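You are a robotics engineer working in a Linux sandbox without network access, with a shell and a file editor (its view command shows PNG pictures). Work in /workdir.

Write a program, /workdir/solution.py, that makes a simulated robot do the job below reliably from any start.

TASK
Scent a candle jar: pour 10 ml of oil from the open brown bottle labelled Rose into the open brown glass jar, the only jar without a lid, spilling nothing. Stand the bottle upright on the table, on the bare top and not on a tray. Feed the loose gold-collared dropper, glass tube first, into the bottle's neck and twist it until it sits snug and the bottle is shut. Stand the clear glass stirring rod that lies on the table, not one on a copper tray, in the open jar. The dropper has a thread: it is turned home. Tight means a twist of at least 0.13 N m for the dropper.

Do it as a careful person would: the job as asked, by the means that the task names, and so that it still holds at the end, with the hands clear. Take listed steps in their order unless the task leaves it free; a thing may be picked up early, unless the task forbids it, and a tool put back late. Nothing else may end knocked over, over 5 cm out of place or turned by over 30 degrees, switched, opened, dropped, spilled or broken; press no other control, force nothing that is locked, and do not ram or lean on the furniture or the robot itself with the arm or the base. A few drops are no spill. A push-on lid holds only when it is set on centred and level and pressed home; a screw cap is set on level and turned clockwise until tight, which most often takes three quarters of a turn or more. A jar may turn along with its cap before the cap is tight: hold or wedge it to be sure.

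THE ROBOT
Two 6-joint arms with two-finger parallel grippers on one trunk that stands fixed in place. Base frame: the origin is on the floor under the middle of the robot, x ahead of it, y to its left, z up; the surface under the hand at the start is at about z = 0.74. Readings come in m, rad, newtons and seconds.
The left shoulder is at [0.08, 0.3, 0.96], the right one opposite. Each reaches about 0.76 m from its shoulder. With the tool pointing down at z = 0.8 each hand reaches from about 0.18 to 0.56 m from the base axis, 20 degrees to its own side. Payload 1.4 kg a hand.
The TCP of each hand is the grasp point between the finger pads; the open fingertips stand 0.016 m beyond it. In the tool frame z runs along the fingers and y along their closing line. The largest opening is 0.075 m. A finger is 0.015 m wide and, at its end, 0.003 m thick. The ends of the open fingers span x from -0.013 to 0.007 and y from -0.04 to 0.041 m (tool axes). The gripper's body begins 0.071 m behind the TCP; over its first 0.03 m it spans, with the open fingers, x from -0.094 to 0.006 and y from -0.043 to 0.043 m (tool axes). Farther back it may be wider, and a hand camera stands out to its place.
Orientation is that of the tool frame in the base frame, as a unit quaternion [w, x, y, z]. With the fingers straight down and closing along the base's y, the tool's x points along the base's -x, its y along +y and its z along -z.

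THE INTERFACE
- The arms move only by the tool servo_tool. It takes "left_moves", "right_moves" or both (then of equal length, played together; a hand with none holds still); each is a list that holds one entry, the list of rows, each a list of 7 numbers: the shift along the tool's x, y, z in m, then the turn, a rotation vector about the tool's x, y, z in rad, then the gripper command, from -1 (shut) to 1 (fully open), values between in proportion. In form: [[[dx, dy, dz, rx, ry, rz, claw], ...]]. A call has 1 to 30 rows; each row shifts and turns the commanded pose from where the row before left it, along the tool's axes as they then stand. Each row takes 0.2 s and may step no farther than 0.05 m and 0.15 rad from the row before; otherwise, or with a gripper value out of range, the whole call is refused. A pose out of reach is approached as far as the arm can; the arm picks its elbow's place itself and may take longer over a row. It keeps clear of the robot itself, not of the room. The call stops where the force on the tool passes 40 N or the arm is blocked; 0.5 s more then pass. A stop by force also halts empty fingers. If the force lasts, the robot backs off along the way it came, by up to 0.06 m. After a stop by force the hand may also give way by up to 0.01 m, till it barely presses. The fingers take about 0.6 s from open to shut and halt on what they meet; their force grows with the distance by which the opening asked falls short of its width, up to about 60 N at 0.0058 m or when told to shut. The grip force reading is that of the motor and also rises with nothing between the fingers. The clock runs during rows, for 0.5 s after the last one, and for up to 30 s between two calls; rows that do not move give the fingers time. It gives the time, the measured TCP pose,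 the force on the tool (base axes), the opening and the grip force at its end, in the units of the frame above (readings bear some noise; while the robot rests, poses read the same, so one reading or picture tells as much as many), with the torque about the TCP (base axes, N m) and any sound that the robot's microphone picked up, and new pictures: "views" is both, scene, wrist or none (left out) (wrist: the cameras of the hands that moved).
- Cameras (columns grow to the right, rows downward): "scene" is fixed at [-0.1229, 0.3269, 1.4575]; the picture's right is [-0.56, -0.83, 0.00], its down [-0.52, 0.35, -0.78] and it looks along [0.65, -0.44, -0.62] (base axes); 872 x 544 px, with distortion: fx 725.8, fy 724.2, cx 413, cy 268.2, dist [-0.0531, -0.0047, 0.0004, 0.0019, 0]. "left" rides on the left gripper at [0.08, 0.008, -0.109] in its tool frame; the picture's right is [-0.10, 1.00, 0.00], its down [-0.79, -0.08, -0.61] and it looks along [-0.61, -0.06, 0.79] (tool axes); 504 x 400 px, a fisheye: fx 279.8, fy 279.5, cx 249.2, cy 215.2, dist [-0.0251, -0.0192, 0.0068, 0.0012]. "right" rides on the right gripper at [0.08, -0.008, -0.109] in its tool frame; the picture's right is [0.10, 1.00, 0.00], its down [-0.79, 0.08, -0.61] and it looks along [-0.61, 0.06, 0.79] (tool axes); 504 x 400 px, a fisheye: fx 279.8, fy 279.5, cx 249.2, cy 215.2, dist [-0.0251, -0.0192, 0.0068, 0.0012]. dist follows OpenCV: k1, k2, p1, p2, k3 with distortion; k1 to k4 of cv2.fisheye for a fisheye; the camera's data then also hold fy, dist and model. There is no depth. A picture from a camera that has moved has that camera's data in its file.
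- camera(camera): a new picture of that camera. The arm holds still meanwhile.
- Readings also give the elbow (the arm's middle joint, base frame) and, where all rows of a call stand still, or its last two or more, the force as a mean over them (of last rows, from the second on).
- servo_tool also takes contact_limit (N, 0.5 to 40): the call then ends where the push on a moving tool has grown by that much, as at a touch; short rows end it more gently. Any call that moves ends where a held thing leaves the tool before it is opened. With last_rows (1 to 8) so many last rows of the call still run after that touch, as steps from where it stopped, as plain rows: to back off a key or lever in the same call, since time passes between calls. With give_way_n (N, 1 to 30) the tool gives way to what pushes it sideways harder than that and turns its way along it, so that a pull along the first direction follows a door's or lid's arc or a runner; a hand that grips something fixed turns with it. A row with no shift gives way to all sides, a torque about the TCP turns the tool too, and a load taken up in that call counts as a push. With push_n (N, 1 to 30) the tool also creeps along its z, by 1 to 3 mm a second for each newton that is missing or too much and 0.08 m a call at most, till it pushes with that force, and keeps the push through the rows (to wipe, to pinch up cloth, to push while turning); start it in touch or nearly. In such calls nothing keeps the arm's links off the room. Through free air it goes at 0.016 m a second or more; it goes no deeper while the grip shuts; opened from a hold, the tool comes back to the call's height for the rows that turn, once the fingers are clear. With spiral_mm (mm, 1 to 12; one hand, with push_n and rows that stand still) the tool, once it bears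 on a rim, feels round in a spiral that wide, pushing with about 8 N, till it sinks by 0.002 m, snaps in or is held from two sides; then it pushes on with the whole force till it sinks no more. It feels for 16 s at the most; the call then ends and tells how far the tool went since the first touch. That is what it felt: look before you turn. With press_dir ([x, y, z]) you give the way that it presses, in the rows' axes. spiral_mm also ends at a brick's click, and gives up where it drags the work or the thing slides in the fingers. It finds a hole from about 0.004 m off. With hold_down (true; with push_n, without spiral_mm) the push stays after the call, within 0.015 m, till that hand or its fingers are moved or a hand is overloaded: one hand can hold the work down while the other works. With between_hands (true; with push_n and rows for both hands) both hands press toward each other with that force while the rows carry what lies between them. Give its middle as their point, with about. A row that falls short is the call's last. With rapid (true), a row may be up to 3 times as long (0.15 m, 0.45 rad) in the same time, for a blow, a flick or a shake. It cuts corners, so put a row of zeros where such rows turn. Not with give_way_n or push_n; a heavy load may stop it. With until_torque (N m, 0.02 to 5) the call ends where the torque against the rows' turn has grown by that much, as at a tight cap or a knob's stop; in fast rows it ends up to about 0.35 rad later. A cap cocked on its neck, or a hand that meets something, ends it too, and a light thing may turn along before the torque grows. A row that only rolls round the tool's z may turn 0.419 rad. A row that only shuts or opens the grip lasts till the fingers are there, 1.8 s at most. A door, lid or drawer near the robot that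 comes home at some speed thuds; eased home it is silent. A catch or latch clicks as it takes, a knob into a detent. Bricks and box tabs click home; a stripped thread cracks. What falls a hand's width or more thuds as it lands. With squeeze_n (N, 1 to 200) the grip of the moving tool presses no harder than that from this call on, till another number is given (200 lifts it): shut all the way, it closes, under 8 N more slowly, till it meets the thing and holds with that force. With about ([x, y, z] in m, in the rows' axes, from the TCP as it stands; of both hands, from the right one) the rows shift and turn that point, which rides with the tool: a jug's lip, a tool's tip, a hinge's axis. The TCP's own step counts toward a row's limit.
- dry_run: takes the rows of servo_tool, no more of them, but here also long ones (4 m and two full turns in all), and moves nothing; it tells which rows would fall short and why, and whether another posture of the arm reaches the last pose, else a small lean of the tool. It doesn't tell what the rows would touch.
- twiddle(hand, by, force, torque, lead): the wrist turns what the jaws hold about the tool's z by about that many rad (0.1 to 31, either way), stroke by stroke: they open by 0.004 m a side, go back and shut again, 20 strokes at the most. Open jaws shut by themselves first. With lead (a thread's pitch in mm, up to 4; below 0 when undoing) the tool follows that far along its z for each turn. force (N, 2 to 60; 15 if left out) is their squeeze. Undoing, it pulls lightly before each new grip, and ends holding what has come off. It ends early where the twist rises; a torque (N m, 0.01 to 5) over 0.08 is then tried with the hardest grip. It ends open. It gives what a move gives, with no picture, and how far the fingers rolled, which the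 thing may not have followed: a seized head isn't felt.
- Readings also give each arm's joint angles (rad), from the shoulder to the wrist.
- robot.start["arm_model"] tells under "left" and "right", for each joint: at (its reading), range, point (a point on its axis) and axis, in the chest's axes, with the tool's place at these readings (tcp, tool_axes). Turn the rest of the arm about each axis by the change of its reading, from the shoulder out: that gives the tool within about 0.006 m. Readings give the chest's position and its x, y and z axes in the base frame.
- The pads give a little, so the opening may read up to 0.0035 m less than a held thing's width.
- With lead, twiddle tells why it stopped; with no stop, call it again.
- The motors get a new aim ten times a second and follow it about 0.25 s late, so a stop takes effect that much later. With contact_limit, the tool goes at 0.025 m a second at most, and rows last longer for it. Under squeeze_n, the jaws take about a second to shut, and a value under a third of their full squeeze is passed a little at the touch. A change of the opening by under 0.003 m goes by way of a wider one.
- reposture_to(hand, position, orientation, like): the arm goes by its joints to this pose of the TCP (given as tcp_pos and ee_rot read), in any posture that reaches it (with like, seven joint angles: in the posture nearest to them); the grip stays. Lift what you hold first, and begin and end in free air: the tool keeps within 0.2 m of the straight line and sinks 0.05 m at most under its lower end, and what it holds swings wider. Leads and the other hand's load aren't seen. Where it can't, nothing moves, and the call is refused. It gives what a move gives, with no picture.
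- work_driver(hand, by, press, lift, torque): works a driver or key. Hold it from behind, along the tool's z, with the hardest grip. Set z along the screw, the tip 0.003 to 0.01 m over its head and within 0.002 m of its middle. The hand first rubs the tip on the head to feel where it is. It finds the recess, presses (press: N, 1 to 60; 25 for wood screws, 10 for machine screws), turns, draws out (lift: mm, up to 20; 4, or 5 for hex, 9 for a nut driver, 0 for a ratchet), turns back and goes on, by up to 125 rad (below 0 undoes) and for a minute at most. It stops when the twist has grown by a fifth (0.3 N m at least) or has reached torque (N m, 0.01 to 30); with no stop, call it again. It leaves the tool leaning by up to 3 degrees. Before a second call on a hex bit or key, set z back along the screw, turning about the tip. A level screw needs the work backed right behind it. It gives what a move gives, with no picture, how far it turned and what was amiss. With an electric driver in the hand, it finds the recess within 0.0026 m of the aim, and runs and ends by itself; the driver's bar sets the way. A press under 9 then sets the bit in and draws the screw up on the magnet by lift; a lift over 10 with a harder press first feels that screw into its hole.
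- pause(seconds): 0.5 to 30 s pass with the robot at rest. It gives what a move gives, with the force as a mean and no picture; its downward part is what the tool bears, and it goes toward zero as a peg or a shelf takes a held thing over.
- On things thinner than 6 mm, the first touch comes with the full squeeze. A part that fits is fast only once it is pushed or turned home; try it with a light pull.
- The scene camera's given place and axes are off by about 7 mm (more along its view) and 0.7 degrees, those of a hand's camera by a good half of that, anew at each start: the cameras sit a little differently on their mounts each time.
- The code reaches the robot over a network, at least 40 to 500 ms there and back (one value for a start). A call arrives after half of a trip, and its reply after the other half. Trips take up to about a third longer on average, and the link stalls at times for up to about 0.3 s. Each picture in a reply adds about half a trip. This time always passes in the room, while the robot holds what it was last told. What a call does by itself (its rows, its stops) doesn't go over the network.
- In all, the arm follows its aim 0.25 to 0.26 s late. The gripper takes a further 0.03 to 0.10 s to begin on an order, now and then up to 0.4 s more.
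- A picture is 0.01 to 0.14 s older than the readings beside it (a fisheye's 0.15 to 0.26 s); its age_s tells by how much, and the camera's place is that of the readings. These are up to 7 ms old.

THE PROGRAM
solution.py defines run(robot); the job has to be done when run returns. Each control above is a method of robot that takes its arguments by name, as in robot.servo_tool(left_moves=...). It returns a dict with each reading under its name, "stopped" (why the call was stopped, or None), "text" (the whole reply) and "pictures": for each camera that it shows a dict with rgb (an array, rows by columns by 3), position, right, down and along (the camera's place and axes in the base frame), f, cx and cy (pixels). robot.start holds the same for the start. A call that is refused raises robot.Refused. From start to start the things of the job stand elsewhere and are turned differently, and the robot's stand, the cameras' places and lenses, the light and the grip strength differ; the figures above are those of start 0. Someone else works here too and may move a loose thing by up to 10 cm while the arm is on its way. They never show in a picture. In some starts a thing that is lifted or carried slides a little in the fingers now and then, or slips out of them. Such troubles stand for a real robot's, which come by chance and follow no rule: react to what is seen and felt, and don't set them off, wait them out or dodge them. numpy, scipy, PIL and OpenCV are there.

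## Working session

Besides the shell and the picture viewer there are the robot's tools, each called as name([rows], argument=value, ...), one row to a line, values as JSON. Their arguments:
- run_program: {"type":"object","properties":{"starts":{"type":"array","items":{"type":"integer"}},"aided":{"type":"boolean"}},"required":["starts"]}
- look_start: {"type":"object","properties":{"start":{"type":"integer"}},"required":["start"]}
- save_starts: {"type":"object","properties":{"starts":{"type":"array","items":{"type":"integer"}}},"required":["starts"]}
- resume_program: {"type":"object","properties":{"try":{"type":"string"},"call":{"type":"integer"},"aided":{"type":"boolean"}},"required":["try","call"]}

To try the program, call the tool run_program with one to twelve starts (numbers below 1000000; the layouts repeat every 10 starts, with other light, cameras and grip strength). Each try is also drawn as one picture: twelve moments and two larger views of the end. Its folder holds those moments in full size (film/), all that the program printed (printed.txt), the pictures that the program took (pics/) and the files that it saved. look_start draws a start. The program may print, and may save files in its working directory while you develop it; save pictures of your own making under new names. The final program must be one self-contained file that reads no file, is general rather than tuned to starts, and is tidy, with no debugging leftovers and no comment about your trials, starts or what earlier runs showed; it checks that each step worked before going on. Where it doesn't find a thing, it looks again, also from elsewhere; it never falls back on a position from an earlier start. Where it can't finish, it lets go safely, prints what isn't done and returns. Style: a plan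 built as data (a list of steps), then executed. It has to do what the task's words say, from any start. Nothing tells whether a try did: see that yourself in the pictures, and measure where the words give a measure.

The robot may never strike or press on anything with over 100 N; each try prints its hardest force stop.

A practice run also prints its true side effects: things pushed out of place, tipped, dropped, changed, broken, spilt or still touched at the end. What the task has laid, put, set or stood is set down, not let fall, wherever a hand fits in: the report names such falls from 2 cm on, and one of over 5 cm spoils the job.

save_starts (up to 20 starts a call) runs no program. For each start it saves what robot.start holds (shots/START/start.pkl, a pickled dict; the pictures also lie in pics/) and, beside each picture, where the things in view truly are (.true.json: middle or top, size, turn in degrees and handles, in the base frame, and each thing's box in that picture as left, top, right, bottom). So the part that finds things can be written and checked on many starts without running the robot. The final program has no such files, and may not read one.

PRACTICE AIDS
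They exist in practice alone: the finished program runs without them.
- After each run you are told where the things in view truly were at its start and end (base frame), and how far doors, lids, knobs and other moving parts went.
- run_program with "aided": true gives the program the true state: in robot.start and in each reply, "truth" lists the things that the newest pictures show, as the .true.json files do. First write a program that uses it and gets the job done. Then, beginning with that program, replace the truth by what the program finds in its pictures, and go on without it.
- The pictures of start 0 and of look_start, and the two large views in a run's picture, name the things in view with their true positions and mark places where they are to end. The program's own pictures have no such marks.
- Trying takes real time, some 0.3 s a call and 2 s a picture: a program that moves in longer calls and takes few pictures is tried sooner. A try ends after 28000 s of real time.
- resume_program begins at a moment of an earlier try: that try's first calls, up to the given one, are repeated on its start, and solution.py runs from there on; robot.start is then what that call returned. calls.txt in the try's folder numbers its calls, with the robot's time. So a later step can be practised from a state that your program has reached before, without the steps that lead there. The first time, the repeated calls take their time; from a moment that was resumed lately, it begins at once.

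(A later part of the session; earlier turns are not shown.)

```bash
cd /workdir/dev; cat vision.py
```

```text
from motion import *  # DEV

FOOT = TABLE + 0.0015
TRAY_RIM = TABLE + 0.016


def sample(image, pixels):
    """The image's values at the pixels; zero outside it."""
    flat = np.asarray(pixels, np.float32).reshape(-1, 2)
    rows = np.resize(flat, (len(flat) // 1024 + 1, 1024, 2))
    values = cv2.remap(image, rows, None, cv2.INTER_LINEAR)
    return values.reshape(-1, *image.shape[2:])[:len(flat)].reshape(*np.shape(pixels)[:-1], *image.shape[2:])


def cover(view, bodies, grow=0):
    """Marks the pixels that convex bodies, each given by its corners, take up."""
    mask = np.zeros(view.rgb.shape[:2], np.uint8)
    for corners in bodies:
        pixels = np.clip(view.project(corners), -2000, 2000)
        cv2.fillConvexPoly(mask, cv2.convexHull(np.round(pixels * 16).astype(np.int32)), 1, shift=4)
    return cv2.dilate(mask, np.ones((2 * grow + 1, 2 * grow + 1))) > 0


def hand_bodies(opening):
    """Convex pieces of the gripper in the tool frame, as its own camera sees them."""
    tip = [[0.005, 0, 0.016], [0.005, 0.0045, 0.016]]
    waist = [[0.006, 0, -0.02], [0.006, 0.0145, -0.02]]
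    root = [[0.006, 0.0255, -0.045], [0.006, 0.028, -0.062], [0.006, 0.02, -0.075], [0.006, 0, -0.075]]
    back = [[-0.055, 0, -0.06], [-0.013, 0, 0.008]]
    finger = [np.array(corners) + [0, opening / 2, 0] for corners in (tip + waist + back, waist + root + back)]
    body = [[0.006, y, z] for y in (-0.045, 0, 0.045) for z in (-0.0705, -0.11)]
    return [*finger, *(corners * [1, -1, 1] for corners in finger), np.array(body)]


def ramp(value, low, high):
    return np.clip((value - low) / (high - low), 0, 1)


def develop(view, opening=None):
    """Adds to a view which of its pixels see past the hand, and its colours as shares of the table's."""
    view.free = np.ones(view.rgb.shape[:2], bool)
    if view.side:
        radius = np.linalg.norm(np.dstack(np.indices(view.free.shape)[::-1]) - view.centre, axis=-1)
        view.free = (radius < 0.99 * view.focal[0]) & ~cover(view, [apply(view.tool, body) for body in hand_bodies(opening)], 2)
    colours = view.rgb[::4, ::4][view.free[::4, ::4]].astype(np.float32)
    light = colours[colours.sum(1) > np.percentile(colours.sum(1), 40)]
    view.colour = (view.rgb / np.median(light, axis=0)).astype(np.float32)
    return view


def gold(view):
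    red, green, blue = cv2.GaussianBlur(view.colour, (0, 0), 1.2).transpose(2, 0, 1) + 0.02
    return ramp(green / blue, 1.25, 1.6) * ramp(red / green, 1.6, 1.45) * ramp(red / green, 1.05, 1.15) * ramp(green, 0.25, 0.35)


class Solid:
    """A body of revolution about its z axis; the profile lists (height, radius) from its foot up."""

    def __init__(self, profile):
        self.profile = np.array(profile, float)
        self.radius, self.height = self.profile[:, 1].max(), self.profile[-1, 0]

    def rings(self, pose, count=24):
        around = np.array([heading(angle) for angle in np.linspace(0, 2 * np.pi, count, endpoint=False)])
        return apply(pose, self.profile[:, None, 1:] * around + self.profile[:, None, :1] * UP)

    def mask(self, view, pose, grow=0):
        rings = self.rings(pose)
        steps = np.concatenate([np.linspace(low, high, 4) for low, high in zip(rings, rings[1:])])
        return cover(view, np.concatenate([steps[:-1], steps[1:]], 1), grow)

    def outline(self, view, pose, spacing=0.0015):
        """Points of the silhouette in the solid's frame, their pixels, and the outward ways in the picture."""
        eye = apply(inverse(pose), view.pose[:3, 3])
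        away, facing = np.hypot(*eye[:2]), bearing(eye)
        corners = np.vstack([self.profile[0] * [1, 0], self.profile, self.profile[-1] * [1, 0]])
        faces = unit(np.diff(corners, axis=0))
        lit = ((corners[1:, 1] * faces[:, 0] + (eye[2] - corners[1:, 0]) * faces[:, 1]) / (away * faces[:, 0] + 1e-9))
        lit = np.arccos(np.clip(lit, -1, 1))
        knots = np.c_[np.repeat(self.profile, 2, 0), np.repeat(lit, 2)[1:-1]]
        runs = []
        for start, end in zip(knots, knots[1:]):
            count = int(round(np.linalg.norm((end - start) * [1, 1, start[1]]) / spacing))
            runs += [start + np.outer([(i + 0.5) / count, (i + 0.51) / count], end - start) for i in range(count)]
        if not runs:
            return np.zeros((0, 3)), np.zeros((0, 2)), np.zeros((0, 2))
        height, radius, angle = np.concatenate([runs, np.array(runs)[:, ::-1] * [1, 1, -1]]).transpose(2, 0, 1)
        points = np.dstack([radius * np.cos(facing + angle), radius * np.sin(facing + angle), height])
        pixels, ahead = view.project(apply(pose, points)).transpose(1, 0, 2)
        outward = unit(ahead - pixels)[:, ::-1] * [-1, 1]
        clear = (view.free & ~self.mask(view, pose)).astype(np.float32)
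        keep = (sample(clear, pixels + 2.5 * outward) > 0.9) & (sample(view.free.astype(np.float32), pixels - 2 * outward) > 0.9)
        if view.pose[2, 3] < TABLE + 0.09:
            keep &= apply(pose, points[:, 0])[:, 2] > TRAY_RIM
        return points[keep, 0], pixels[keep], outward[keep]

    def balls(self, pose):
        heights = np.linspace(self.profile[0, 0] + 0.004, self.height - 0.004, 10)
        return np.c_[apply(pose, heights[:, None] * UP), np.interp(heights, *self.profile.T)]


JAR = Solid([(0, 0.033), (0.004, 0.036), (0.069, 0.036), (0.073, 0.0335), (0.0855, 0.0335)])
BOTTLE = Solid([(0, 0.015), (0.002, 0.0165), (0.0615, 0.0165), (0.0665, 0.0138), (0.0697, 0.009), (0.0715, 0.0097),
                (0.074, 0.0094), (0.0747, 0.0082), (0.0895, 0.0082)])
COLLAR = Solid([(-0.0093, 0.0103), (0.0085, 0.0103), (0.0093, 0.0095)])
TUBE = Solid([(-0.0735, 0.0012), (-0.06, 0.0033), (-0.014, 0.0033)])
DROPPER = Solid([*TUBE.profile, (-0.0094, 0.0033), *COLLAR.profile, (0.012, 0.0056), (0.028, 0.0056), (0.0315, 0.003)])
ROD = Solid([(-0.062, 0.002), (-0.059, 0.004), (0.059, 0.004), (0.062, 0.002)])


def darkness(view):
    red, green, blue = cv2.GaussianBlur(view.colour, (0, 0), 1.2).transpose(2, 0, 1) + 0.02
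    return ramp(red + green, 0.85, 0.45) * (0.4 + 0.6 * ramp(2 * red / (green + blue), 1.05, 1.25))


def grid(middle, reach, pitch):
    xs, ys = (np.arange(centre - span, centre + span, pitch) for centre, span in zip(middle[:2], np.broadcast_to(reach, 2)))
    return np.stack(np.meshgrid(xs, ys, middle[2], indexing="ij"), -1).reshape(-1, 3)


def find_standing(solid, views, middle, reach, taken):
    """Where a standing dark solid best explains the views; and a score from 0 to 1."""
    spots, heights = grid(middle, reach, 0.005), np.linspace(0.1, 0.92, 8) * solid.height
    radii = np.interp(heights, *solid.profile.T)
    inner = np.vstack([np.c_[heights, share * radii] for share in (-0.65, 0, 0.65)])
    outer = np.vstack([np.c_[heights, sign * (radii + 0.005)] for sign in (-1, 1)])
    sums, counts = np.zeros((2, len(spots))), np.zeros((2, len(spots)))
    for view in views:
        free = np.logical_and.reduce([view.free] + [~other.mask(view, pose, 2) for other, pose in taken])
        layers = np.dstack([darkness(view) * free, free]).astype(np.float32)
        sight = spots - view.pose[:3, 3]
        across, weight = unit(cross(UP, sight)), np.minimum(1, 0.3 / np.linalg.norm(sight, axis=1))
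        for k, marks in enumerate((inner, outer)):
            points = spots[:, None] + marks[:, :1] * UP + marks[:, 1:] * across[:, None]
            if k:
                past = spots + (solid.height + 0.004) * UP + (solid.profile[-1, 1] + 0.004) * cross(across, UP)
                points = np.concatenate([points, np.repeat(past[:, None], 4, 1)], 1)
            dark, seen = sample(layers, view.project(points)).mean(1).T
            sums[k] += weight * dark
            counts[k] += weight * seen
    score = (sums[0] / (counts[0] + 1e-3) - sums[1] / (counts[1] + 1e-3)) * ramp(counts.min(0), 0, 0.5 * len(views) ** 0.5)
    return frame(None, spots[score.argmax()]), float(score.max())


def dark_edge(view):
    return view.colour.mean(-1)


def fit(parts, views, pose, spread, reaches=(8, 5, 3, 3)):
    """Moves a body onto the edges of its parts, each a solid and a picture that is lower inside it than outside.

    Gives the pose and the share of the outline that lies on edges."""
    spread, change, agreed = np.asarray(spread), np.zeros(6), 0.0
    layers = [(solid, view, cv2.GaussianBlur(layer(view), (0, 0), 0.7)) for solid, layer in parts for view in views]

    def placed(change):
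        return frame(turn(change[:3] * spread[:3]) @ pose[:3, :3], pose[:3, 3] + change[3:] * spread[3:])

    def misses(change):
        return np.concatenate([np.sum((view.project(apply(placed(change), points)) - edges) * outward, 1)
                               for view, points, edges, outward in marks])

    for reach in reaches:
        marks, total, offsets = [], 0, np.arange(-reach - 1, reach + 1.01, 0.25)
        for solid, view, layer in layers:
            points, pixels, outward = solid.outline(view, placed(change))
            if len(points):
                values = sample(layer, pixels[:, None] + offsets[:, None] * outward[:, None])
                rise = values[:, 8:] - values[:, :-8]
                best = (rise * np.exp(-0.5 * (offsets[4:-4] / reach) ** 2)).argmax(1)
                good = (rise.max(1) > 0.03) & (best > 0) & (best < rise.shape[1] - 1)
                marks.append((view, points[good], (pixels + offsets[4 + best, None] * outward)[good], outward[good]))
                total += len(points)
        if total < 15:
            return pose, 0.0
        for _ in range(3):
            weight = 0.7 / np.sqrt(1 + (misses(change) / (0.25 * reach)) ** 2)
            change = least_squares(lambda change: np.r_[misses(change) * weight, change], change, max_nfev=3).x
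        agreed = np.sum(abs(misses(change)) < 1.2) / total
    return placed(change), float(agreed)


STANDING = [0.1 * DEG, 0.1 * DEG, 0, 0.01, 0.01, 0.001]
HELD = [3 * DEG] * 3 + [0.004] * 3
LYING = [4 * DEG, 4 * DEG, 10 * DEG, 0.01, 0.01, 0.001]


def along(point, axis):
    """A pose at the point whose z runs along the axis."""
    x = unit(cross(UP if abs(unit(axis)[2]) < 0.9 else [0, 1, 0], axis))
    return frame(np.column_stack([x, cross(unit(axis), x), unit(axis)]), point)


def blueness(view):
    red, green, blue = view.colour.transpose(2, 0, 1)
    return blue - (red + green) / 2


def tube_edge(view):
    return view.colour[..., 2] + 2 * blueness(view)


def pooled(views, layer, points):
    """A layer's mean over the views that see each point, and how many do."""
    seen = sum(sample(np.dstack([layer(view) * view.free, view.free]).astype(np.float32), view.project(points)) for view in views)
    return seen[..., 0] / (seen[..., 1] + 1e-3), seen[..., 1]


def find_dropper(solid, views, middle, reach, taken):
    """The lying dropper's likeliest pose, by its gold collar and the yellowish tube; and a score from 0 to 1."""
    spots = grid(middle, reach, 0.004)
    patch = 0.005 * np.array([heading(angle) for angle in np.arange(0, 360, 45) * DEG])
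    golden = pooled(views, gold, spots[:, None] + patch)[0].mean(1) - pooled(views, gold, spots[:, None] + 4.5 * patch)[0].mean(1)
    ways = np.array([heading(angle) for angle in np.arange(0, 360, 2) * DEG])
    steps, best = np.arange(0.016, 0.062, 0.003)[:, None], (np.eye(4), 0.0)
    for _ in range(5):
        near = np.linalg.norm(spots - spots[golden.argmax()], axis=1) < 0.025
        strength = golden.max()
        if strength < 0.15:
            break
        centre = spots[near & (golden > 0.7 * strength)].mean(0)
        golden[near] = 0
        lines = np.array([centre + steps * ways[:, None] + side * cross(UP, ways)[:, None] for side in (0, -0.007, 0.007)])
        values, seen = pooled(views, lambda view: cv2.GaussianBlur(tube_edge(view), (0, 0), 1), lines)
        seen = seen.min(0) > 0.5
        tube = (ramp(values[1:].min(0) - values[0], 0, 0.2) * seen).sum(1) / np.maximum(seen.sum(1), 10)
        if min(1, 2 * strength) * tube.max() > best[1]:
            best = along(centre, -ways[tube.argmax()]), float(min(1, 2 * strength) * tube.max())
    return best


def find_rod(solid, views, middle, reach, taken):
    """The lying rod's likeliest pose, by two faint edges with calm table beside them; and a score from 0 to 1."""
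    size = int(2000 * reach)
    points = np.dstack([*((np.indices((size, size))[::-1] - size / 2) / 1000), np.zeros((size, size))]) + middle
    maps, weights = np.zeros((size, size, 3), np.float32), np.zeros((size, size, 1), np.float32)
    for view in views:
        light = cv2.GaussianBlur(view.colour.mean(-1), (0, 0), 0.6)
        free = np.logical_and.reduce([view.free] + [~other.mask(view, pose, 3) for other, pose in taken])
        flat = sample(np.dstack([np.log(light + 0.05), free]).astype(np.float32), view.project(points))
        distance = np.linalg.norm(points - view.pose[:3, 3], axis=-1)
        weight = (cv2.erode(flat[..., 1], np.ones((7, 7))) * ramp(distance, 0.42, 0.22))[..., None]
        light = cv2.GaussianBlur(flat[..., 0], (0, 0), 1)
        slope = np.dstack(np.gradient(light)[::-1])
        ground = cv2.morphologyEx(cv2.morphologyEx(light, cv2.MORPH_OPEN, np.ones((6, 6))), cv2.MORPH_CLOSE, np.ones((17, 17)))
        harsh = np.maximum(ramp(ground - light, 0.17, 0.3), ramp(light, -0.5, -0.8))
        maps += weight * np.dstack([slope / np.maximum(np.linalg.norm(slope, axis=-1, keepdims=True), 0.012), harsh])
        weights += weight
    maps, best = maps / np.maximum(weights, 0.3), (np.eye(4), 0.0)
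    harsh = cv2.dilate(maps[..., 2], np.ones((7, 7)))
    busy = cv2.blur(ramp(np.linalg.norm(maps[..., :2], axis=-1), 0.5, 1), (7, 7))
    for degrees in np.arange(0, 180, 1.5):
        warp, way = cv2.getRotationMatrix2D((size / 2, size / 2), degrees, 1), heading(degrees * DEG)
        layers = np.dstack([maps[..., :2] @ cross(UP, way)[:2].astype(np.float32), harsh, busy])
        rise, dark, stir = cv2.split(cv2.blur(cv2.warpAffine(layers, warp, (size, size)), (119, 1)))
        score = np.minimum(np.roll(rise, -4, 0), -np.roll(rise, 4, 0)) - dark - 0.4 * (np.roll(stir, 13, 0) + np.roll(stir, -13, 0))
        _, top, _, cell = cv2.minMaxLoc(score)
        if top > best[1]:
            offset = (cv2.invertAffineTransform(warp) @ [*cell, 1] - size / 2) / 1000
            best = along(np.r_[offset, 0] + middle, way), top
    return best


def rod_edge(view):
    return 2 * cv2.morphologyEx(cv2.GaussianBlur(view.colour.mean(-1), (0, 0), 0.6), cv2.MORPH_OPEN, np.ones((5, 5)))


Kind = namedtuple("Kind", "solid parts search rest spread least")
KINDS = {
    "jar": Kind(JAR, [(JAR, dark_edge)], find_standing, FOOT, STANDING, 0.4),
    "bottle": Kind(BOTTLE, [(BOTTLE, dark_edge)], find_standing, FOOT, STANDING, 0.35),
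    "dropper": Kind(DROPPER, [(COLLAR, blueness), (TUBE, tube_edge)], find_dropper, TABLE + 0.0103, LYING, 0.3),
    "rod": Kind(ROD, [(ROD, rod_edge)], find_rod, TABLE + 0.004, LYING, 0.2),
}


def bare_room(views, points):
    """For a square grid of points on the table, how far each is from anything but bare table top."""
    def marked(view):
        colour = cv2.GaussianBlur(view.colour, (0, 0), 1.5)
        light = colour.mean(-1)
        rough = cv2.morphologyEx(np.log(light + 0.05), cv2.MORPH_GRADIENT, np.ones((3, 3)))
        return (np.ptp(colour, axis=-1) > 0.2 * light) | (light < 0.5) | (rough > 0.12)

    share, seen = pooled(views, marked, points)
    pitch = np.linalg.norm(points[0, 1] - points[0, 0])
    return pitch * cv2.distanceTransform(((share < 0.5) & (seen > 0.5)).astype(np.uint8), cv2.DIST_L2, 5)


def label_bearing(views, pose):
    """Which way the standing bottle's white label faces."""
    ways = np.array([heading(angle) for angle in np.arange(0, 360, 10) * DEG])
    points = pose[:3, 3] + BOTTLE.radius * ways + np.linspace(0.022, 0.04, 7)[:, None, None] * UP
    votes = np.zeros(len(ways))
    for view in views:
        white = sample(((ramp(view.colour.mean(-1), 0.25, 0.5) - 0.4) * view.free).astype(np.float32), view.project(points))
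        votes += white.mean(0) * ramp(ways @ unit(view.pose[:3, 3] - pose[:3, 3]), 0.15, 0.4)
    return 10 * DEG * ((ways @ ways.T > np.cos(75 * DEG)) @ votes).argmax()
```

```bash
cd /workdir/dev; cat job.py
```

```text
from vision import *  # DEV

FINGERTIPS = np.array([[0.005, -0.0398, 0.016], [0.005, 0.0398, 0.016]])
SURVEY_PLACES = [(0.46, 0.33, 0.92, 0, 80), (0.50, 0.36, 0.92, 45, 75), (0.47, 0.33, 0.91, 5, 50),
                 (0.50, 0.32, 0.92, -45, 80), (0.50, 0.26, 0.93, -95, 80), (0.47, 0.17, 0.93, -70, 52)]
LOOKOUTS = [(0.48, -0.04, 0.92, -40, 56), (0.38, 0.0, 0.91, -10, 66), (0.33, 0.12, 0.89, -20, 85)]
PARK = (0.30, 0.42, 0.93, 25, 80)
WORK_MIDDLE = np.array([0.42, 0.03, TABLE])
BEST_SPOT = np.array([0.35, 0.06, TABLE])


def fingertip(grey, near):
    """The pixel where a dark finger ends."""
    half, zoom = 28, 4
    x, y = np.round(near).astype(int) - half
    patch = cv2.GaussianBlur(grey, (0, 0), 0.6)[y:y + 2 * half, x:x + 2 * half]
    patch = cv2.resize(patch, None, fx=zoom, fy=zoom, interpolation=cv2.INTER_CUBIC)
    dark = (patch < (np.percentile(patch, 3) + np.median(patch)) / 2).astype(np.uint8)
    _, labels, stats, _ = cv2.connectedComponentsWithStats(dark)
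    rows, columns = np.nonzero(labels == 1 + stats[1:, cv2.CC_STAT_AREA].argmax())
    return (np.array([columns[rows < rows.min() + 3 * zoom].mean(), rows.min()]) + 0.5) / zoom - 0.5 + [x, y]


def posture(arm, place):
    """The joint angles for a place (x, y, z, yaw, dip) of the left hand, mirrored for the right."""
    x, y, z, yaw, dip = place
    pose = frame(tool_rot(arm.sign * yaw * DEG, dip * DEG), [x, arm.sign * y, z])
    return arm.chain.solve(pose, arm.chain.rest, arm.chain.reported)


def side_grasp(point, yaw, dip, short=0.0):
    return frame(tool_rot(yaw, dip), point - short * heading(yaw))


def top_grasp(point, way, lean):
    """The grasp from above on something that lies along `way`, with the tool's x that way and the tips at the table."""
    rot = tool_rot(bearing(way) + np.pi, np.pi / 2 + lean)
    return frame(rot, point - rot[:, 2] * (TABLE + 0.017 - point[2]) / np.cos(lean))


def steadying_grasp(foot, yaw):
    """A low grasp on the bottle with the camera uppermost, which leaves its neck free for the other hand."""
    return frame(tool_rot(yaw + np.pi, 132 * DEG), foot + 0.046 * UP)


def upright(hold, point, yaw):
    """The pose of a held thing that stands upright at the point while the fingers point along `yaw`."""
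    return frame(turn((yaw - bearing(inverse(hold)[:3, 2])) * UP), point)


def facing(arm, point):
    return bearing(point - arm.chain.points[0])


def inside_cells():
    """Millimetre cubes that fill the bottle."""
    cells = (np.indices((28, 28, 87)).reshape(3, -1).T + [-13.5, -13.5, 3]) / 1000
    return cells[np.hypot(cells[:, 0], cells[:, 1]) < np.interp(cells[:, 2], *BOTTLE.profile.T) - 0.003]


def tilt_that_keeps(ml):
    """The tilt at which the bottle stops running with this much left; the oil clings 0.004 m deep over its lip."""
    cells, tilts = inside_cells() - [0.002, 0, BOTTLE.height], np.arange(40, 120, 0.5) * DEG
    kept = [np.sum(cells @ [-np.sin(tilt), 0, np.cos(tilt)] < 0) / 1000 for tilt in tilts]
    return float(np.interp(-ml, -np.array(kept), tilts))


class Job:
    def __init__(self, robot):
        self.rig = Rig(robot)
        self.left, self.right = self.rig.arms.values()
        self.poses, self.views = {}, {}

    def see(self, arm):
        view = develop(self.rig.look(arm.side), arm.width)
        keep(self, view)  # LOG
        return view

    def park(self, arm):
        if np.max(abs(arm.aim - posture(arm, PARK))) > 0.05:
            self.rig.travel(arm, posture(arm, PARK))

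    def survey(self):
        rig, survey = self.rig, self.rig.survey
        survey.add(*[rig.view(rig.reply["pictures"][camera], camera) for camera in ("scene", *SIDES)])
        for place in SURVEY_PLACES:
            rig.play({arm: [posture(arm, place)] * 2 for arm in rig.arms.values()}, views="wrist")
            survey.add(*[rig.view(rig.reply["pictures"][side], side) for side in SIDES])
        for side in SIDES:
            views = [view for view in survey.views if view.side == side]
            grey = np.percentile([view.rgb.mean(-1) for view in views], 70, axis=0).astype(np.float32)
            tips = [fingertip(grey, near) for near in views[0].project(FINGERTIPS, survey.mount(side))]
            survey.tips[side] = views[0], FINGERTIPS, np.array(tips)
        for arm in (self.right, self.left):
            self.park(rig.other(arm))
            for place in LOOKOUTS:
                rig.travel(arm, posture(arm, place))
                rig.look(arm.side, tie=True)
        for view in survey.views:
            develop(view, WIDE)
        self.bare = bare_room([view for view in survey.views if view.side], Plan.GRID[::2, ::2])
        for name in KINDS:
            views = [view for view in survey.views if view.side == self.hand(name).side][-5:]
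            self.locate(name, views, WORK_MIDDLE, 0.3)

    def hand(self, name):
        return self.left if name in ("jar", "bottle") else self.right

    def note(self, name, pose):
        """Records where a thing rests, as an obstacle too."""
        solid, self.poses[name] = KINDS[name].solid, pose
        if KINDS[name].search is find_standing:
            self.rig.posts[name] = [(*pose[:2, 3], solid.radius, pose[2, 3] + solid.height)]
        else:
            self.rig.posts[name] = [(x, y, radius + 0.002, z + radius) for x, y, z, radius in solid.balls(pose)]

    def locate(self, name, views, middle, reach):
        kind = KINDS[name]
        taken = [(KINDS[other].solid, self.poses[other]) for other in self.rig.posts if other != name]
        pose, score = kind.search(kind.solid, views, np.r_[middle[:2], kind.rest], reach, taken)
        pose, agreed = fit(kind.parts, views, pose, kind.spread) if score > kind.least else (pose, 0.0)
        log("locate", name, pose[:3, 3], pose[:3, 2], score, agreed)  # LOG
        if agreed > 0.3:
            self.note(name, pose)
            self.views[name] = views
        return agreed > 0.3

    def peer(self, arm, point, swerve, distance=0.25, dip=68 * DEG):
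        """Looks down at a point from one side; gives no view where the arm cannot get there."""
        rot = tool_rot(facing(arm, point) + swerve * DEG, dip)
        for back in distance + np.array([0, 0.04, 0.08]):
            joints = arm.reach(frame(rot, point - rot @ ([0.08, 0, -0.109] + back * unit([-0.25, 0, 1]))))
            if joints is not None and self.rig.clearance(arm, joints) > 0.02 and self.rig.route(arm, joints):
                self.rig.travel(arm, joints)
                return [self.see(arm)]
        return []

    def find(self, name, arm):
        """Looks for a thing afresh: near its last place, and failing that all over the table."""
        arm.opening = arm.opening if arm.holds else WIDE
        for swerves in ((-25, 20), (45, -5), (-50, 10), (30, -30)):
            if name in self.poses:
                point = self.poses[name][:3, 3]
                views = [view for swerve in swerves for view in self.peer(arm, point + 0.02 * UP, arm.sign * swerve)]
                if name == "bottle":
                    self.locate("jar", views, self.poses.get("jar", self.poses[name])[:3, 3], 0.13)
                if views and self.locate(name, views, point, 0.19 if name == "rod" else 0.13):
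                    if np.linalg.norm(self.poses[name][:3, 3] - point) < 0.04:
                        return self.poses[name]
                    continue
            spots = [WORK_MIDDLE + [x, y, 0] for x, y in ((-0.08, 0.14), (0.08, 0.1), (0.04, -0.1), (-0.1, -0.14), (-0.1, 0))]
            self.locate(name, [view for spot in spots for view in self.peer(arm, spot, swerves[1] / 2, 0.29)], WORK_MIDDLE, 0.34)
        raise Trouble(f"the {name} cannot be found")

    def confirm(self, name, arm):
        """Checks from where the hand stands that the thing has not been moved, and refines its pose."""
        kind, view = KINDS[name], self.see(arm)
        pose, agreed = fit(kind.parts, [view], self.poses[name], np.minimum(kind.spread, [1, 1, 1, 0.002, 0.002, 0.0003]))
        log("confirm", name, 1000 * (pose - self.poses[name])[:3, 3], agreed)  # LOG
        if agreed < 0.4 or apart(pose, self.poses[name])[0] > 0.008:
            raise Trouble(f"the {name} is not where it was")
        self.note(name, pose)
        return pose

    def regard(self, arm, views=None):
        """Finds how the held thing sits in the fingers now; gives its pose."""
        kind, views = KINDS[arm.holds], views or [self.see(arm)]
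        tool, best = views[0].tool, (None, 0.0)
        for swing, slide in product((0, 0.12, -0.12), (0, -0.006, 0.006, -0.012)):
            guess = tool @ frame(turn([0, swing, 0])) @ arm.hold @ frame(None, slide * UP)
            best = max(best, fit(kind.parts, views, guess, HELD), key=lambda found: found[1])
            if best[1] > 0.7:
                break
        log("regard", arm.holds, best[1], *([] if best[0] is None else [1000 * (inverse(tool) @ best[0] - arm.hold)[:3, 3], (inverse(tool) @ best[0] - arm.hold)[:3, 2] / DEG]))  # LOG
        if best[1] < 0.35:
            raise Trouble(f"the {arm.holds} cannot be made out in the hand")
        self.carry(arm, arm.holds, inverse(tool) @ best[0])
        return best[0]

    def carry(self, arm, name, hold):
        arm.holds, arm.hold, arm.burden = name, hold, KINDS[name].solid.balls(hold)
        self.rig.posts.pop(name, None)

    def let_go(self, arm, opening):
        self.note(arm.holds, arm.pose() @ arm.hold)
        arm.holds, arm.burden = None, np.zeros((0, 4))
        self.rig.grip(arm, min(opening, arm.width + 0.007))
        self.rig.grip(arm, opening)

    def ease(self, arm, poses, opening=None, ignore=()):
        """How well the arm keeps off its joints' ends and off other things along the poses; below 0 it cannot go."""
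        first = arm.reach(poses[0])
        path = None if first is None else arm.follow(poses, first)
        if path is None:
            return -1.0
        free = min(self.rig.clearance(arm, joints, opening, False, ignore, TABLE - 0.03) for joints in path)
        return min(min(map(arm.chain.margin, path)) / 0.3 - 0.15, (free - 0.004) / 0.016, 1.0)

    @staticmethod
    def choose(options, merit, what):
        """The first option that is good enough, or else the best one."""
        best, chosen = 0.0, None
        for option in options:
            value = merit(option)
            if value > best + 0.02:
                best, chosen = value, option
            if best > 0.7:
                break
        log("choose", what, best, chosen)  # LOG
        if chosen is None:
            raise Trouble(f"there is no way to {what}")
        return chosen

    def pick(self, name, grasp_on, back, opening, width):
        """Takes the thing up by the grasp that `grasp_on` gives for its pose, coming in from `back`."""
        rig, arm = self.rig, self.hand(name)
        arm.opening = opening
        rig.travel(arm, shifted(grasp_on(self.poses[name]), back))
        grasp = grasp_on(self.confirm(name, arm))
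        rig.glide(arm, shifted(grasp, 0.6 * back), grasp, step=0.008)
        rig.settle(arm, grasp)
        hold = inverse(arm.pose()) @ self.confirm(name, arm)
        hold[1, 3] += apply(inverse(hold), [0, 0, 0])[2] * -hold[1, 2] - hold[1, 3]
        if abs(rig.grip(arm, 0.0, squeeze_n=200) - width + 0.002) > 0.003:
            rig.grip(arm, opening)
            raise Trouble(f"the fingers have missed the {name}")
        log("picked", name, arm.width, 1000 * hold[:3, 3])  # LOG
        self.carry(arm, name, hold)
        rig.glide(arm, shifted(grasp, 0.03 * UP), step=0.005)
        self.regard(arm)

    def lower(self, arm, pose, opening, back):
        """Sets the held thing down in this pose, lets go and draws back."""
        goal = pose @ inverse(arm.hold)
        self.rig.glide(arm, shifted(goal, 0.006 * UP), step=0.008)
        self.rig.settle(arm, shifted(goal, 0.004 * UP))
        self.rig.settle(arm, shifted(goal, -0.0005 * UP), tries=2)
        self.let_go(arm, opening)
        self.rig.glide(arm, shifted(arm.aimed_pose(), back), step=0.008)

    def room_at(self, point, but=None):
        """How far a point of the table is from everything on it."""
        row, column = np.round((point[:2] - Plan.CORNER) / (2 * Plan.PITCH)).astype(int)
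        posts = [post for name, posts in self.rig.posts.items() if name != but for post in posts]
        return min([self.bare[row, column]] + [np.hypot(point[0] - x, point[1] - y) - radius for x, y, radius, _ in posts])

    def tipped(self, hold, yaw, swerve, tilt):
        """The tool's pose that tips the bottle with its lip over the jar, as low as it can be."""
        way, jar = heading(yaw + swerve), self.poses["jar"][:3, 3]
        lip = jar + (JAR.height + 0.018) * UP - 0.006 * way
        pose = turned(upright(hold, lip - BOTTLE.height * UP - 0.007 * way, yaw), lip, cross(UP, way) * tilt) @ inverse(hold)
        pose = shifted(pose, 0.085 * max(np.cos(tilt), 0) ** 1.5 * UP)
        balls = np.vstack([hand_balls(2 * BOTTLE.radius), BOTTLE.balls(hold)])
        while room(np.c_[apply(pose, balls[:, :3]), balls[:, 3]], self.rig.posts["jar"]) < 0.009:
            pose = shifted(pose, 0.001 * UP)
        return pose

    def take_bottle(self):
        arm = self.left
        if arm.holds:
            return
        self.park(self.right)
        bottle = self.find("bottle", arm)
        label, best = label_bearing(self.views["bottle"], bottle), facing(arm, bottle[:3, 3]) - 35 * DEG

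        def grasp(yaw, pose):
            return side_grasp(pose[:3, 3] + 0.044 * UP, yaw, 35 * DEG)

        def back(yaw):
            return 0.025 * UP - 0.05 * heading(yaw)

        yaws = sorted(np.arange(-130, 70, 10) * DEG, key=lambda yaw: abs(yaw - best) + 5 * max(0, -np.cos(yaw - label) - 0.4))
        yaw = self.choose(yaws, lambda yaw: self.ease(arm, [shifted(grasp(yaw, bottle), back(yaw)), grasp(yaw, bottle)], 0.06, ["bottle"]),
                          "grasp the bottle")
        self.pick("bottle", lambda pose: grasp(yaw, pose), back(yaw), 0.06, 2 * BOTTLE.radius)

    def pour(self):
        rig, arm = self.rig, self.left
        best = facing(arm, self.poses["jar"][:3, 3])
        options = [(best + off * DEG, swerve * DEG) for off, swerve in product((-30, -40, -20, -50, -60, 0), (-50, -40, -60, -30, -75))]
        way = self.choose(options, lambda way: self.ease(arm, [self.tipped(arm.hold, *way, tilt * DEG) for tilt in range(0, 106, 15)], ignore=["jar"]),
                          "tip the bottle over the jar")
        rig.glide(arm, shifted(arm.aimed_pose(), 0.085 * UP))
        rig.glide(arm, self.tipped(arm.hold, *way, 0))
        for left in (None, 12.5, 10):
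            if left:
                tilt = tilt_that_keeps(left)
                tilts = np.r_[np.linspace(0, tilt - 0.2, 16), np.linspace(tilt - 0.18, tilt, 12)]
                rig.glide(arm, *[self.tipped(arm.hold, *way, t) for t in tilts], swing=0.12, step=0.02)
                rig.settle(arm, self.tipped(arm.hold, *way, tilt))
                rig.call("pause", seconds=8)
                log("tilt", tilt / DEG, np.arccos((arm.pose() @ arm.hold)[2, 2]) / DEG)  # LOG
                rig.glide(arm, *[self.tipped(arm.hold, *way, t) for t in np.linspace(tilt, 0, 18)], swing=0.12, step=0.02)
            rig.settle(arm, self.tipped(arm.hold, *way, 0))
            pose = self.regard(arm)
            mark("level", b=pose)  # LOG
            self.confirm("jar", arm)

    def stand_bottle(self):
        rig, arm = self.rig, self.left

        def cost(spot):
            near = sum(max(0, 0.11 - min(np.hypot(spot[0] - x, spot[1] - y) for x, y, _, _ in posts)) for posts in rig.posts.values())
            return np.linalg.norm((spot - BEST_SPOT) * [1, 0.5, 0]) + near

        def placed(spot):
            return upright(arm.hold, spot, facing(arm, spot) - 15 * DEG)

        def merit(spot):
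            yaw, tool = facing(arm, spot) - 80 * DEG, placed(spot) @ inverse(arm.hold)
            twisting = [side_grasp(spot + 0.085 * UP, yaw + off * DEG, 20 * DEG) for off in (225, 190, 160)]
            return min(self.ease(arm, [tool, tool @ frame(None, -0.04 * UP)], 0.06), self.ease(self.right, twisting),
                       self.ease(arm, [steadying_grasp(spot, yaw)], 0.05))

        spots = sorted((spot for spot in grid(BEST_SPOT, (0.06, 0.16), 0.02) if self.room_at(spot) > 0.045), key=cost)
        spot = self.choose(spots, merit, "stand the bottle on the bare table")
        above = shifted(placed(spot) @ inverse(arm.hold), 0.03 * UP)
        rig.glide(arm, shifted(above, 0.085 * UP), above)
        self.regard(arm)
        self.lower(arm, placed(spot), 0.06, 0.01 * UP - 0.05 * heading(bearing(above[:3, 2])))
        self.confirm("bottle", arm)

    def dropper_grasp(self, pose, lean=20 * DEG, sense=1):
        return top_grasp(apply(pose, [0, 0, 0.001]), -sense * pose[:3, 2], lean)

    def take_dropper(self):
        rig, arm, back = self.rig, self.right, 0.05 * UP
        if arm.holds:
            return
        self.park(self.left)

        def merit(grasp):
            return self.ease(arm, [shifted(grasp, back), grasp], 0.045, ["dropper"])

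        dropper = self.find("dropper", arm)
        if merit(self.dropper_grasp(dropper)) < 0.3:
            how = self.choose(product(np.array([0, -15, 15, -30]) * DEG, (-1, 1)), lambda how: merit(self.dropper_grasp(dropper, *how)), "grasp the dropper")
            self.pick("dropper", lambda pose: self.dropper_grasp(pose, *how), back, 0.045, 2 * COLLAR.radius)
            places = []
            for spot, off in product(grid([BEST_SPOT[0], -0.08, KINDS["dropper"].rest], (0.07, 0.25), 0.02), (40, 70, 0, -40)):
                way = heading(facing(arm, spot) + off * DEG)
                if all(self.room_at(spot - reach * way) > 0.03 for reach in (-0.02, 0, 0.03, 0.06)):
                    places.append(frame(turn((bearing(way) - bearing(dropper[:3, 2])) * UP) @ dropper[:3, :3], spot))
            places.sort(key=lambda place: np.dot(apart(place, dropper), [1, 0.03]))
            place = self.choose(places, lambda place: min(merit(place @ inverse(arm.hold)), merit(self.dropper_grasp(place))), "turn the dropper round")
            rig.travel(arm, shifted(place @ inverse(arm.hold), 0.04 * UP))
            self.lower(arm, place, 0.045, back)
            self.find("dropper", arm)
        self.pick("dropper", self.dropper_grasp, back, 0.045, 2 * COLLAR.radius)

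    def sight_dropper(self):
        """Measures the held dropper against the bottle, with both hands' cameras from two sides."""
        views = [self.see(self.right), self.see(self.left)]
        parts, spread = KINDS["bottle"].parts, [0, 0, 0, 0.002, 0.002, 0.001]
        bottle, agreed = fit(parts, views, self.poses["bottle"], spread)
        if agreed < 0.4 or apart(bottle, self.poses["bottle"])[0] > 0.008:
            raise Trouble("the bottle is not where it was")
        self.note("bottle", bottle)
        for view in views:
            off = (bottle - fit(parts, [view], bottle, spread, (3, 3))[0])[:3, 3]
            sight = unit(apply(bottle, 0.05 * UP) - view.pose[:3, 3])
            view.pose = shifted(view.pose, off - sight * (sight @ off))
            log("   off", 1000 * off, agreed)  # LOG
        dropper = self.regard(self.right, views)
        mark("sight", d=dropper, vp=[view.pose for view in views])  # LOG
        T = self.rig.robot.truth; log("sight", 1000 * (apply(dropper, [0, 0, -0.021]) - apply(bottle, 0.045 * UP)), dropper[:2, 2] / DEG, "true", *([1000 * (np.array(T["dropper"]["centre"]) - T["dropper bottle"]["centre"]), T["dropper"].get("tilt")] if T else []))  # LOG
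        return dropper

    def feed(self):
        rig, arm, watcher = self.rig, self.right, self.left
        foot = self.poses["bottle"][:3, 3]
        yaw = facing(arm, foot) + 10 * DEG

        def over(height):
            return upright(arm.hold, self.poses["bottle"][:3, 3] + height * UP, yaw) @ inverse(arm.hold)

        rig.glide(arm, shifted(arm.aimed_pose(), 0.1 * UP))
        rig.travel(arm, over(0.19))
        watcher.opening = WIDE
        rig.travel(watcher, side_grasp(foot + 0.125 * UP, yaw - 100 * DEG, 45 * DEG, 0.115))
        for heights in ((0.172,), (0.168,), (0.155, 0.135, 0.115), (0.104,)):
            for height in heights:
                rig.creep(arm, over(height))
            self.sight_dropper()
```

```bash
cd /workdir/dev; cat devtools.py x.py e7.py build.py vt.py
```

```text
from job import *  # DEV
import pickle
np.set_printoptions(precision=4, suppress=True, linewidth=200)
class Proxy:
    def __init__(self, robot, n=0):
        self._r, self.n, self.start, self.Refused = robot, n, robot.start, robot.Refused
        self.truth = {}; self._t(robot.start)
    def _t(self, r):
        for t in r.get("truth") or []: self.truth[t["name"]] = t
    def __getattr__(self, name):
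        def f(**kw):
            self.n += 1
            r = getattr(self._r, name)(**kw); self._t(r)
            if r.get("stopped"): print("   stopped", self.n, r["stopped"])
            x = [l for l in r["text"].split("\n") if not l.startswith(("left_", "right_", "chest", "time_s", "taken", "left joints", "right joints"))]
            if x and name != "dry_run": print("   note", self.n, str(x)[:260])
            return r
        return f
class _P(pickle.Pickler):
    def persistent_id(self, o):
        if isinstance(o, Proxy): return "robot"
        if isinstance(o, type) and globals().get(o.__name__) is o and o is not Rotation: return o.__name__
def dump(o, name):
    with open(name, "wb") as f: _P(f).dump(o)
def load(name, robot=None, space=None):
    class U(pickle.Unpickler):
        def persistent_load(self, k): return robot if k == "robot" else (space or globals())[k]
    return U(open(name, "rb")).load()
def checkpoint(rig, o, name):
    S = rig.survey; keep = S.plans, S.views, S.pairs
    if name != "survey": S.views, S.pairs = [], []
    S.plans = []; log("CHECKPOINT", name); dump((rig.robot.n, o), name + ".ck"); S.plans, S.views, S.pairs = keep
def resume(robot, name):
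    p = Proxy(robot); p.n, o = load(name, p); return o
SHOTS = []
def shot(rig, cam, tag, tie=False):
    v = rig.look(cam, tie); SHOTS.append((tag, v, dict(rig.robot.truth), {s: a.pose() for s, a in rig.arms.items()})); return v
ROBOT = []
MOVES = []
def fmt(a):
    if isinstance(a, np.ndarray): return np.array2string(a[:3, 2:].T if a.shape == (4, 4) else a, precision=1 if np.max(abs(a)) > 1.5 else 3).replace("\n", "")
    if isinstance(a, (tuple, list)): return "(" + " ".join(map(fmt, a)) + ")"
    return "%.4g" % a if isinstance(a, (float, np.floating)) else str(a)
def log(*a):
    print(f"[{ROBOT[-1].n if ROBOT else 0}/{len(SHOTS) - 1}]", *map(fmt, a), file=LOG, flush=True)
def keep(J, v):
    import copy
    v = copy.copy(v); v.colour = v.free = None
    SHOTS.append(["", v, dict(J.rig.robot.truth), {"width": J.rig.arms[v.side].width, "poses": dict(J.poses), "hold": {s: (a.holds, a.hold, a.pose()) for s, a in J.rig.arms.items()}}])
def mark(tag, **extra):
    SHOTS[-1][0] = tag; SHOTS[-1][3].update(extra)
_pinit, _call = Proxy.__init__, Rig.call
def _pinit2(self, *a): _pinit(self, *a); ROBOT.append(self)
def _call2(self, control, **kw):
    r = _call(self, control, **kw)
    MOVES.append({s: (a.aim, a.joints, a.force, a.torque, a.width, a.opening, r[s + "_gripper_force"], r["time_s"], ROBOT[-1].n, a.pose()) for s, a in self.arms.items()}); return r
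Proxy.__init__, Rig.call = _pinit2, _call2
def run(robot):
  global LOG
  LOG = open("log.txt", "w")
  try: main(robot)
  except Exception as e:
    import traceback; traceback.print_exc(file=LOG); print('EXC', repr(e))
  finally:
    dump(SHOTS, "shots.pkl"); dump(MOVES, "moves.pkl"); LOG.close()
import re
def probe(J):
    a = J.right
    def dry(poses):
        out, p = [], a.reading
        for P in poses:
            s = inverse(p) @ P; p = P; out.append([float(v) for v in (*s[:3, 3], *turn_vec(s[:3, :3]), -0.1)])
        m = re.search(r"row (\d+): ([^;]*)", J.rig.robot.dry_run(right_moves=[out])["text"])
        return "ok" if not m else (poses[int(m[1]) - 1][:3, 3], m[2][-5:])
    for x, y in ((0.2, 0), (0.25, -0.05), (0.28, -0.05), (0.32, -0.05), (0.25, -0.2)):
        log([dry([side_grasp(np.array([x, y, 0.84 - 0.005 * k]), yaw * DEG, 90 * DEG) for k in range(28)]) for yaw in (-55, 0, 60)])
    for z in (0.77, 0.85, 0.92):
        log([dry([side_grasp(np.array([0.36 - 0.01 * k, -0.02, z]), yaw * DEG, dip * DEG) for k in range(28)]) for yaw, dip in ((-40, 90), (0, 90), (60, 90), (20, 30), (50, 30))])
def main(robot):
    J = Job(Proxy(robot)); rig, L, R = J.rig, J.left, J.right; probe(J)
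    for step in ("survey", "take_bottle", "pour", "stand_bottle", "take_dropper", "feed"):
        getattr(J, step)(); checkpoint(rig, J, step)
import sys
out=[]
for f in sys.argv[1:]:
    out.append(''.join(l for l in open(f'/workdir/dev/{f}.py') if '# DEV' not in l).strip('\n'))
open('/workdir/solution.py','w').write('\n\n\n'.join(out)+'\n')
from offline import *
from vision import *
import time
def crop(v,items,size=330,zoom=None,flip=True):
    px=np.vstack([v.project(s.rings(p)).reshape(-1,2) for s,p in items]); c=(px.min(0)+px.max(0))/2; z=zoom or size/(np.ptp(px,axis=0).max()+16)
    s=-z if (v.side and flip) else z; M=np.array([[s,0,size/2-s*c[0]],[0,s,size/2-s*c[1]]])
    im=cv2.warpAffine((255*(v.rgb/255)**0.7).astype(np.uint8),M,(size,size),flags=cv2.INTER_CUBIC)
    for so,p in items:
        for q in so.outline(v,p)[1]@M[:,:2].T+M[:,2]: cv2.circle(im,tuple(np.round(q).astype(int).tolist()),0,(0,255,0),1 if size<400 else 2)
    return im
def unroll(v,pose,h0,h1,r,ppm=8,gamma=0.7,solid=None):
    a=pose[:3,2]; s=unit(cross(pose[:3,3]-v.pose[:3,3],a)); H=np.arange(h1,h0,-0.001/ppm); X=np.arange(-r,r,0.001/ppm)
    P=pose[:3,3]+H[:,None,None]*a+X[None,:,None]*s
    im=cv2.remap((255*(v.rgb/255)**gamma).astype(np.uint8),v.project(P).astype(np.float32),None,cv2.INTER_CUBIC)
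    for h in range(int(np.ceil(h0*200))*5,int(h1*1000),5):
        y=int((h1*1000-h)*ppm); cv2.line(im,(0,y),(8,y),(255,255,0))
        if h%10==0: cv2.putText(im,str(h),(10,y+4),0,0.4,(255,255,0))
    for x in range(-40,41,5): cv2.line(im,(int((r*1000+x)*ppm),0),(int((r*1000+x)*ppm),8),(255,255,0))
    if solid is not None:
        pts,px,_=solid.outline(v,pose); n=cross(a,s); rays=v.rays(px); Q=v.pose[:3,3]+rays*(((pose[:3,3]-v.pose[:3,3])@n)/(rays@n))[:,None]-pose[:3,3]
        for q in Q: cv2.circle(im,(int((q@s+r)*1000*ppm),int((h1-q@a)*1000*ppm)),1,(0,255,0),-1)
    return im
def axis_pose(p,a):
    a=unit(a); x=unit(cross(a,[0.1,0.2,1.0] if abs(a[2])<0.7 else [0,1.0,0])); return frame(np.column_stack([x,cross(a,x),a]),p)
```

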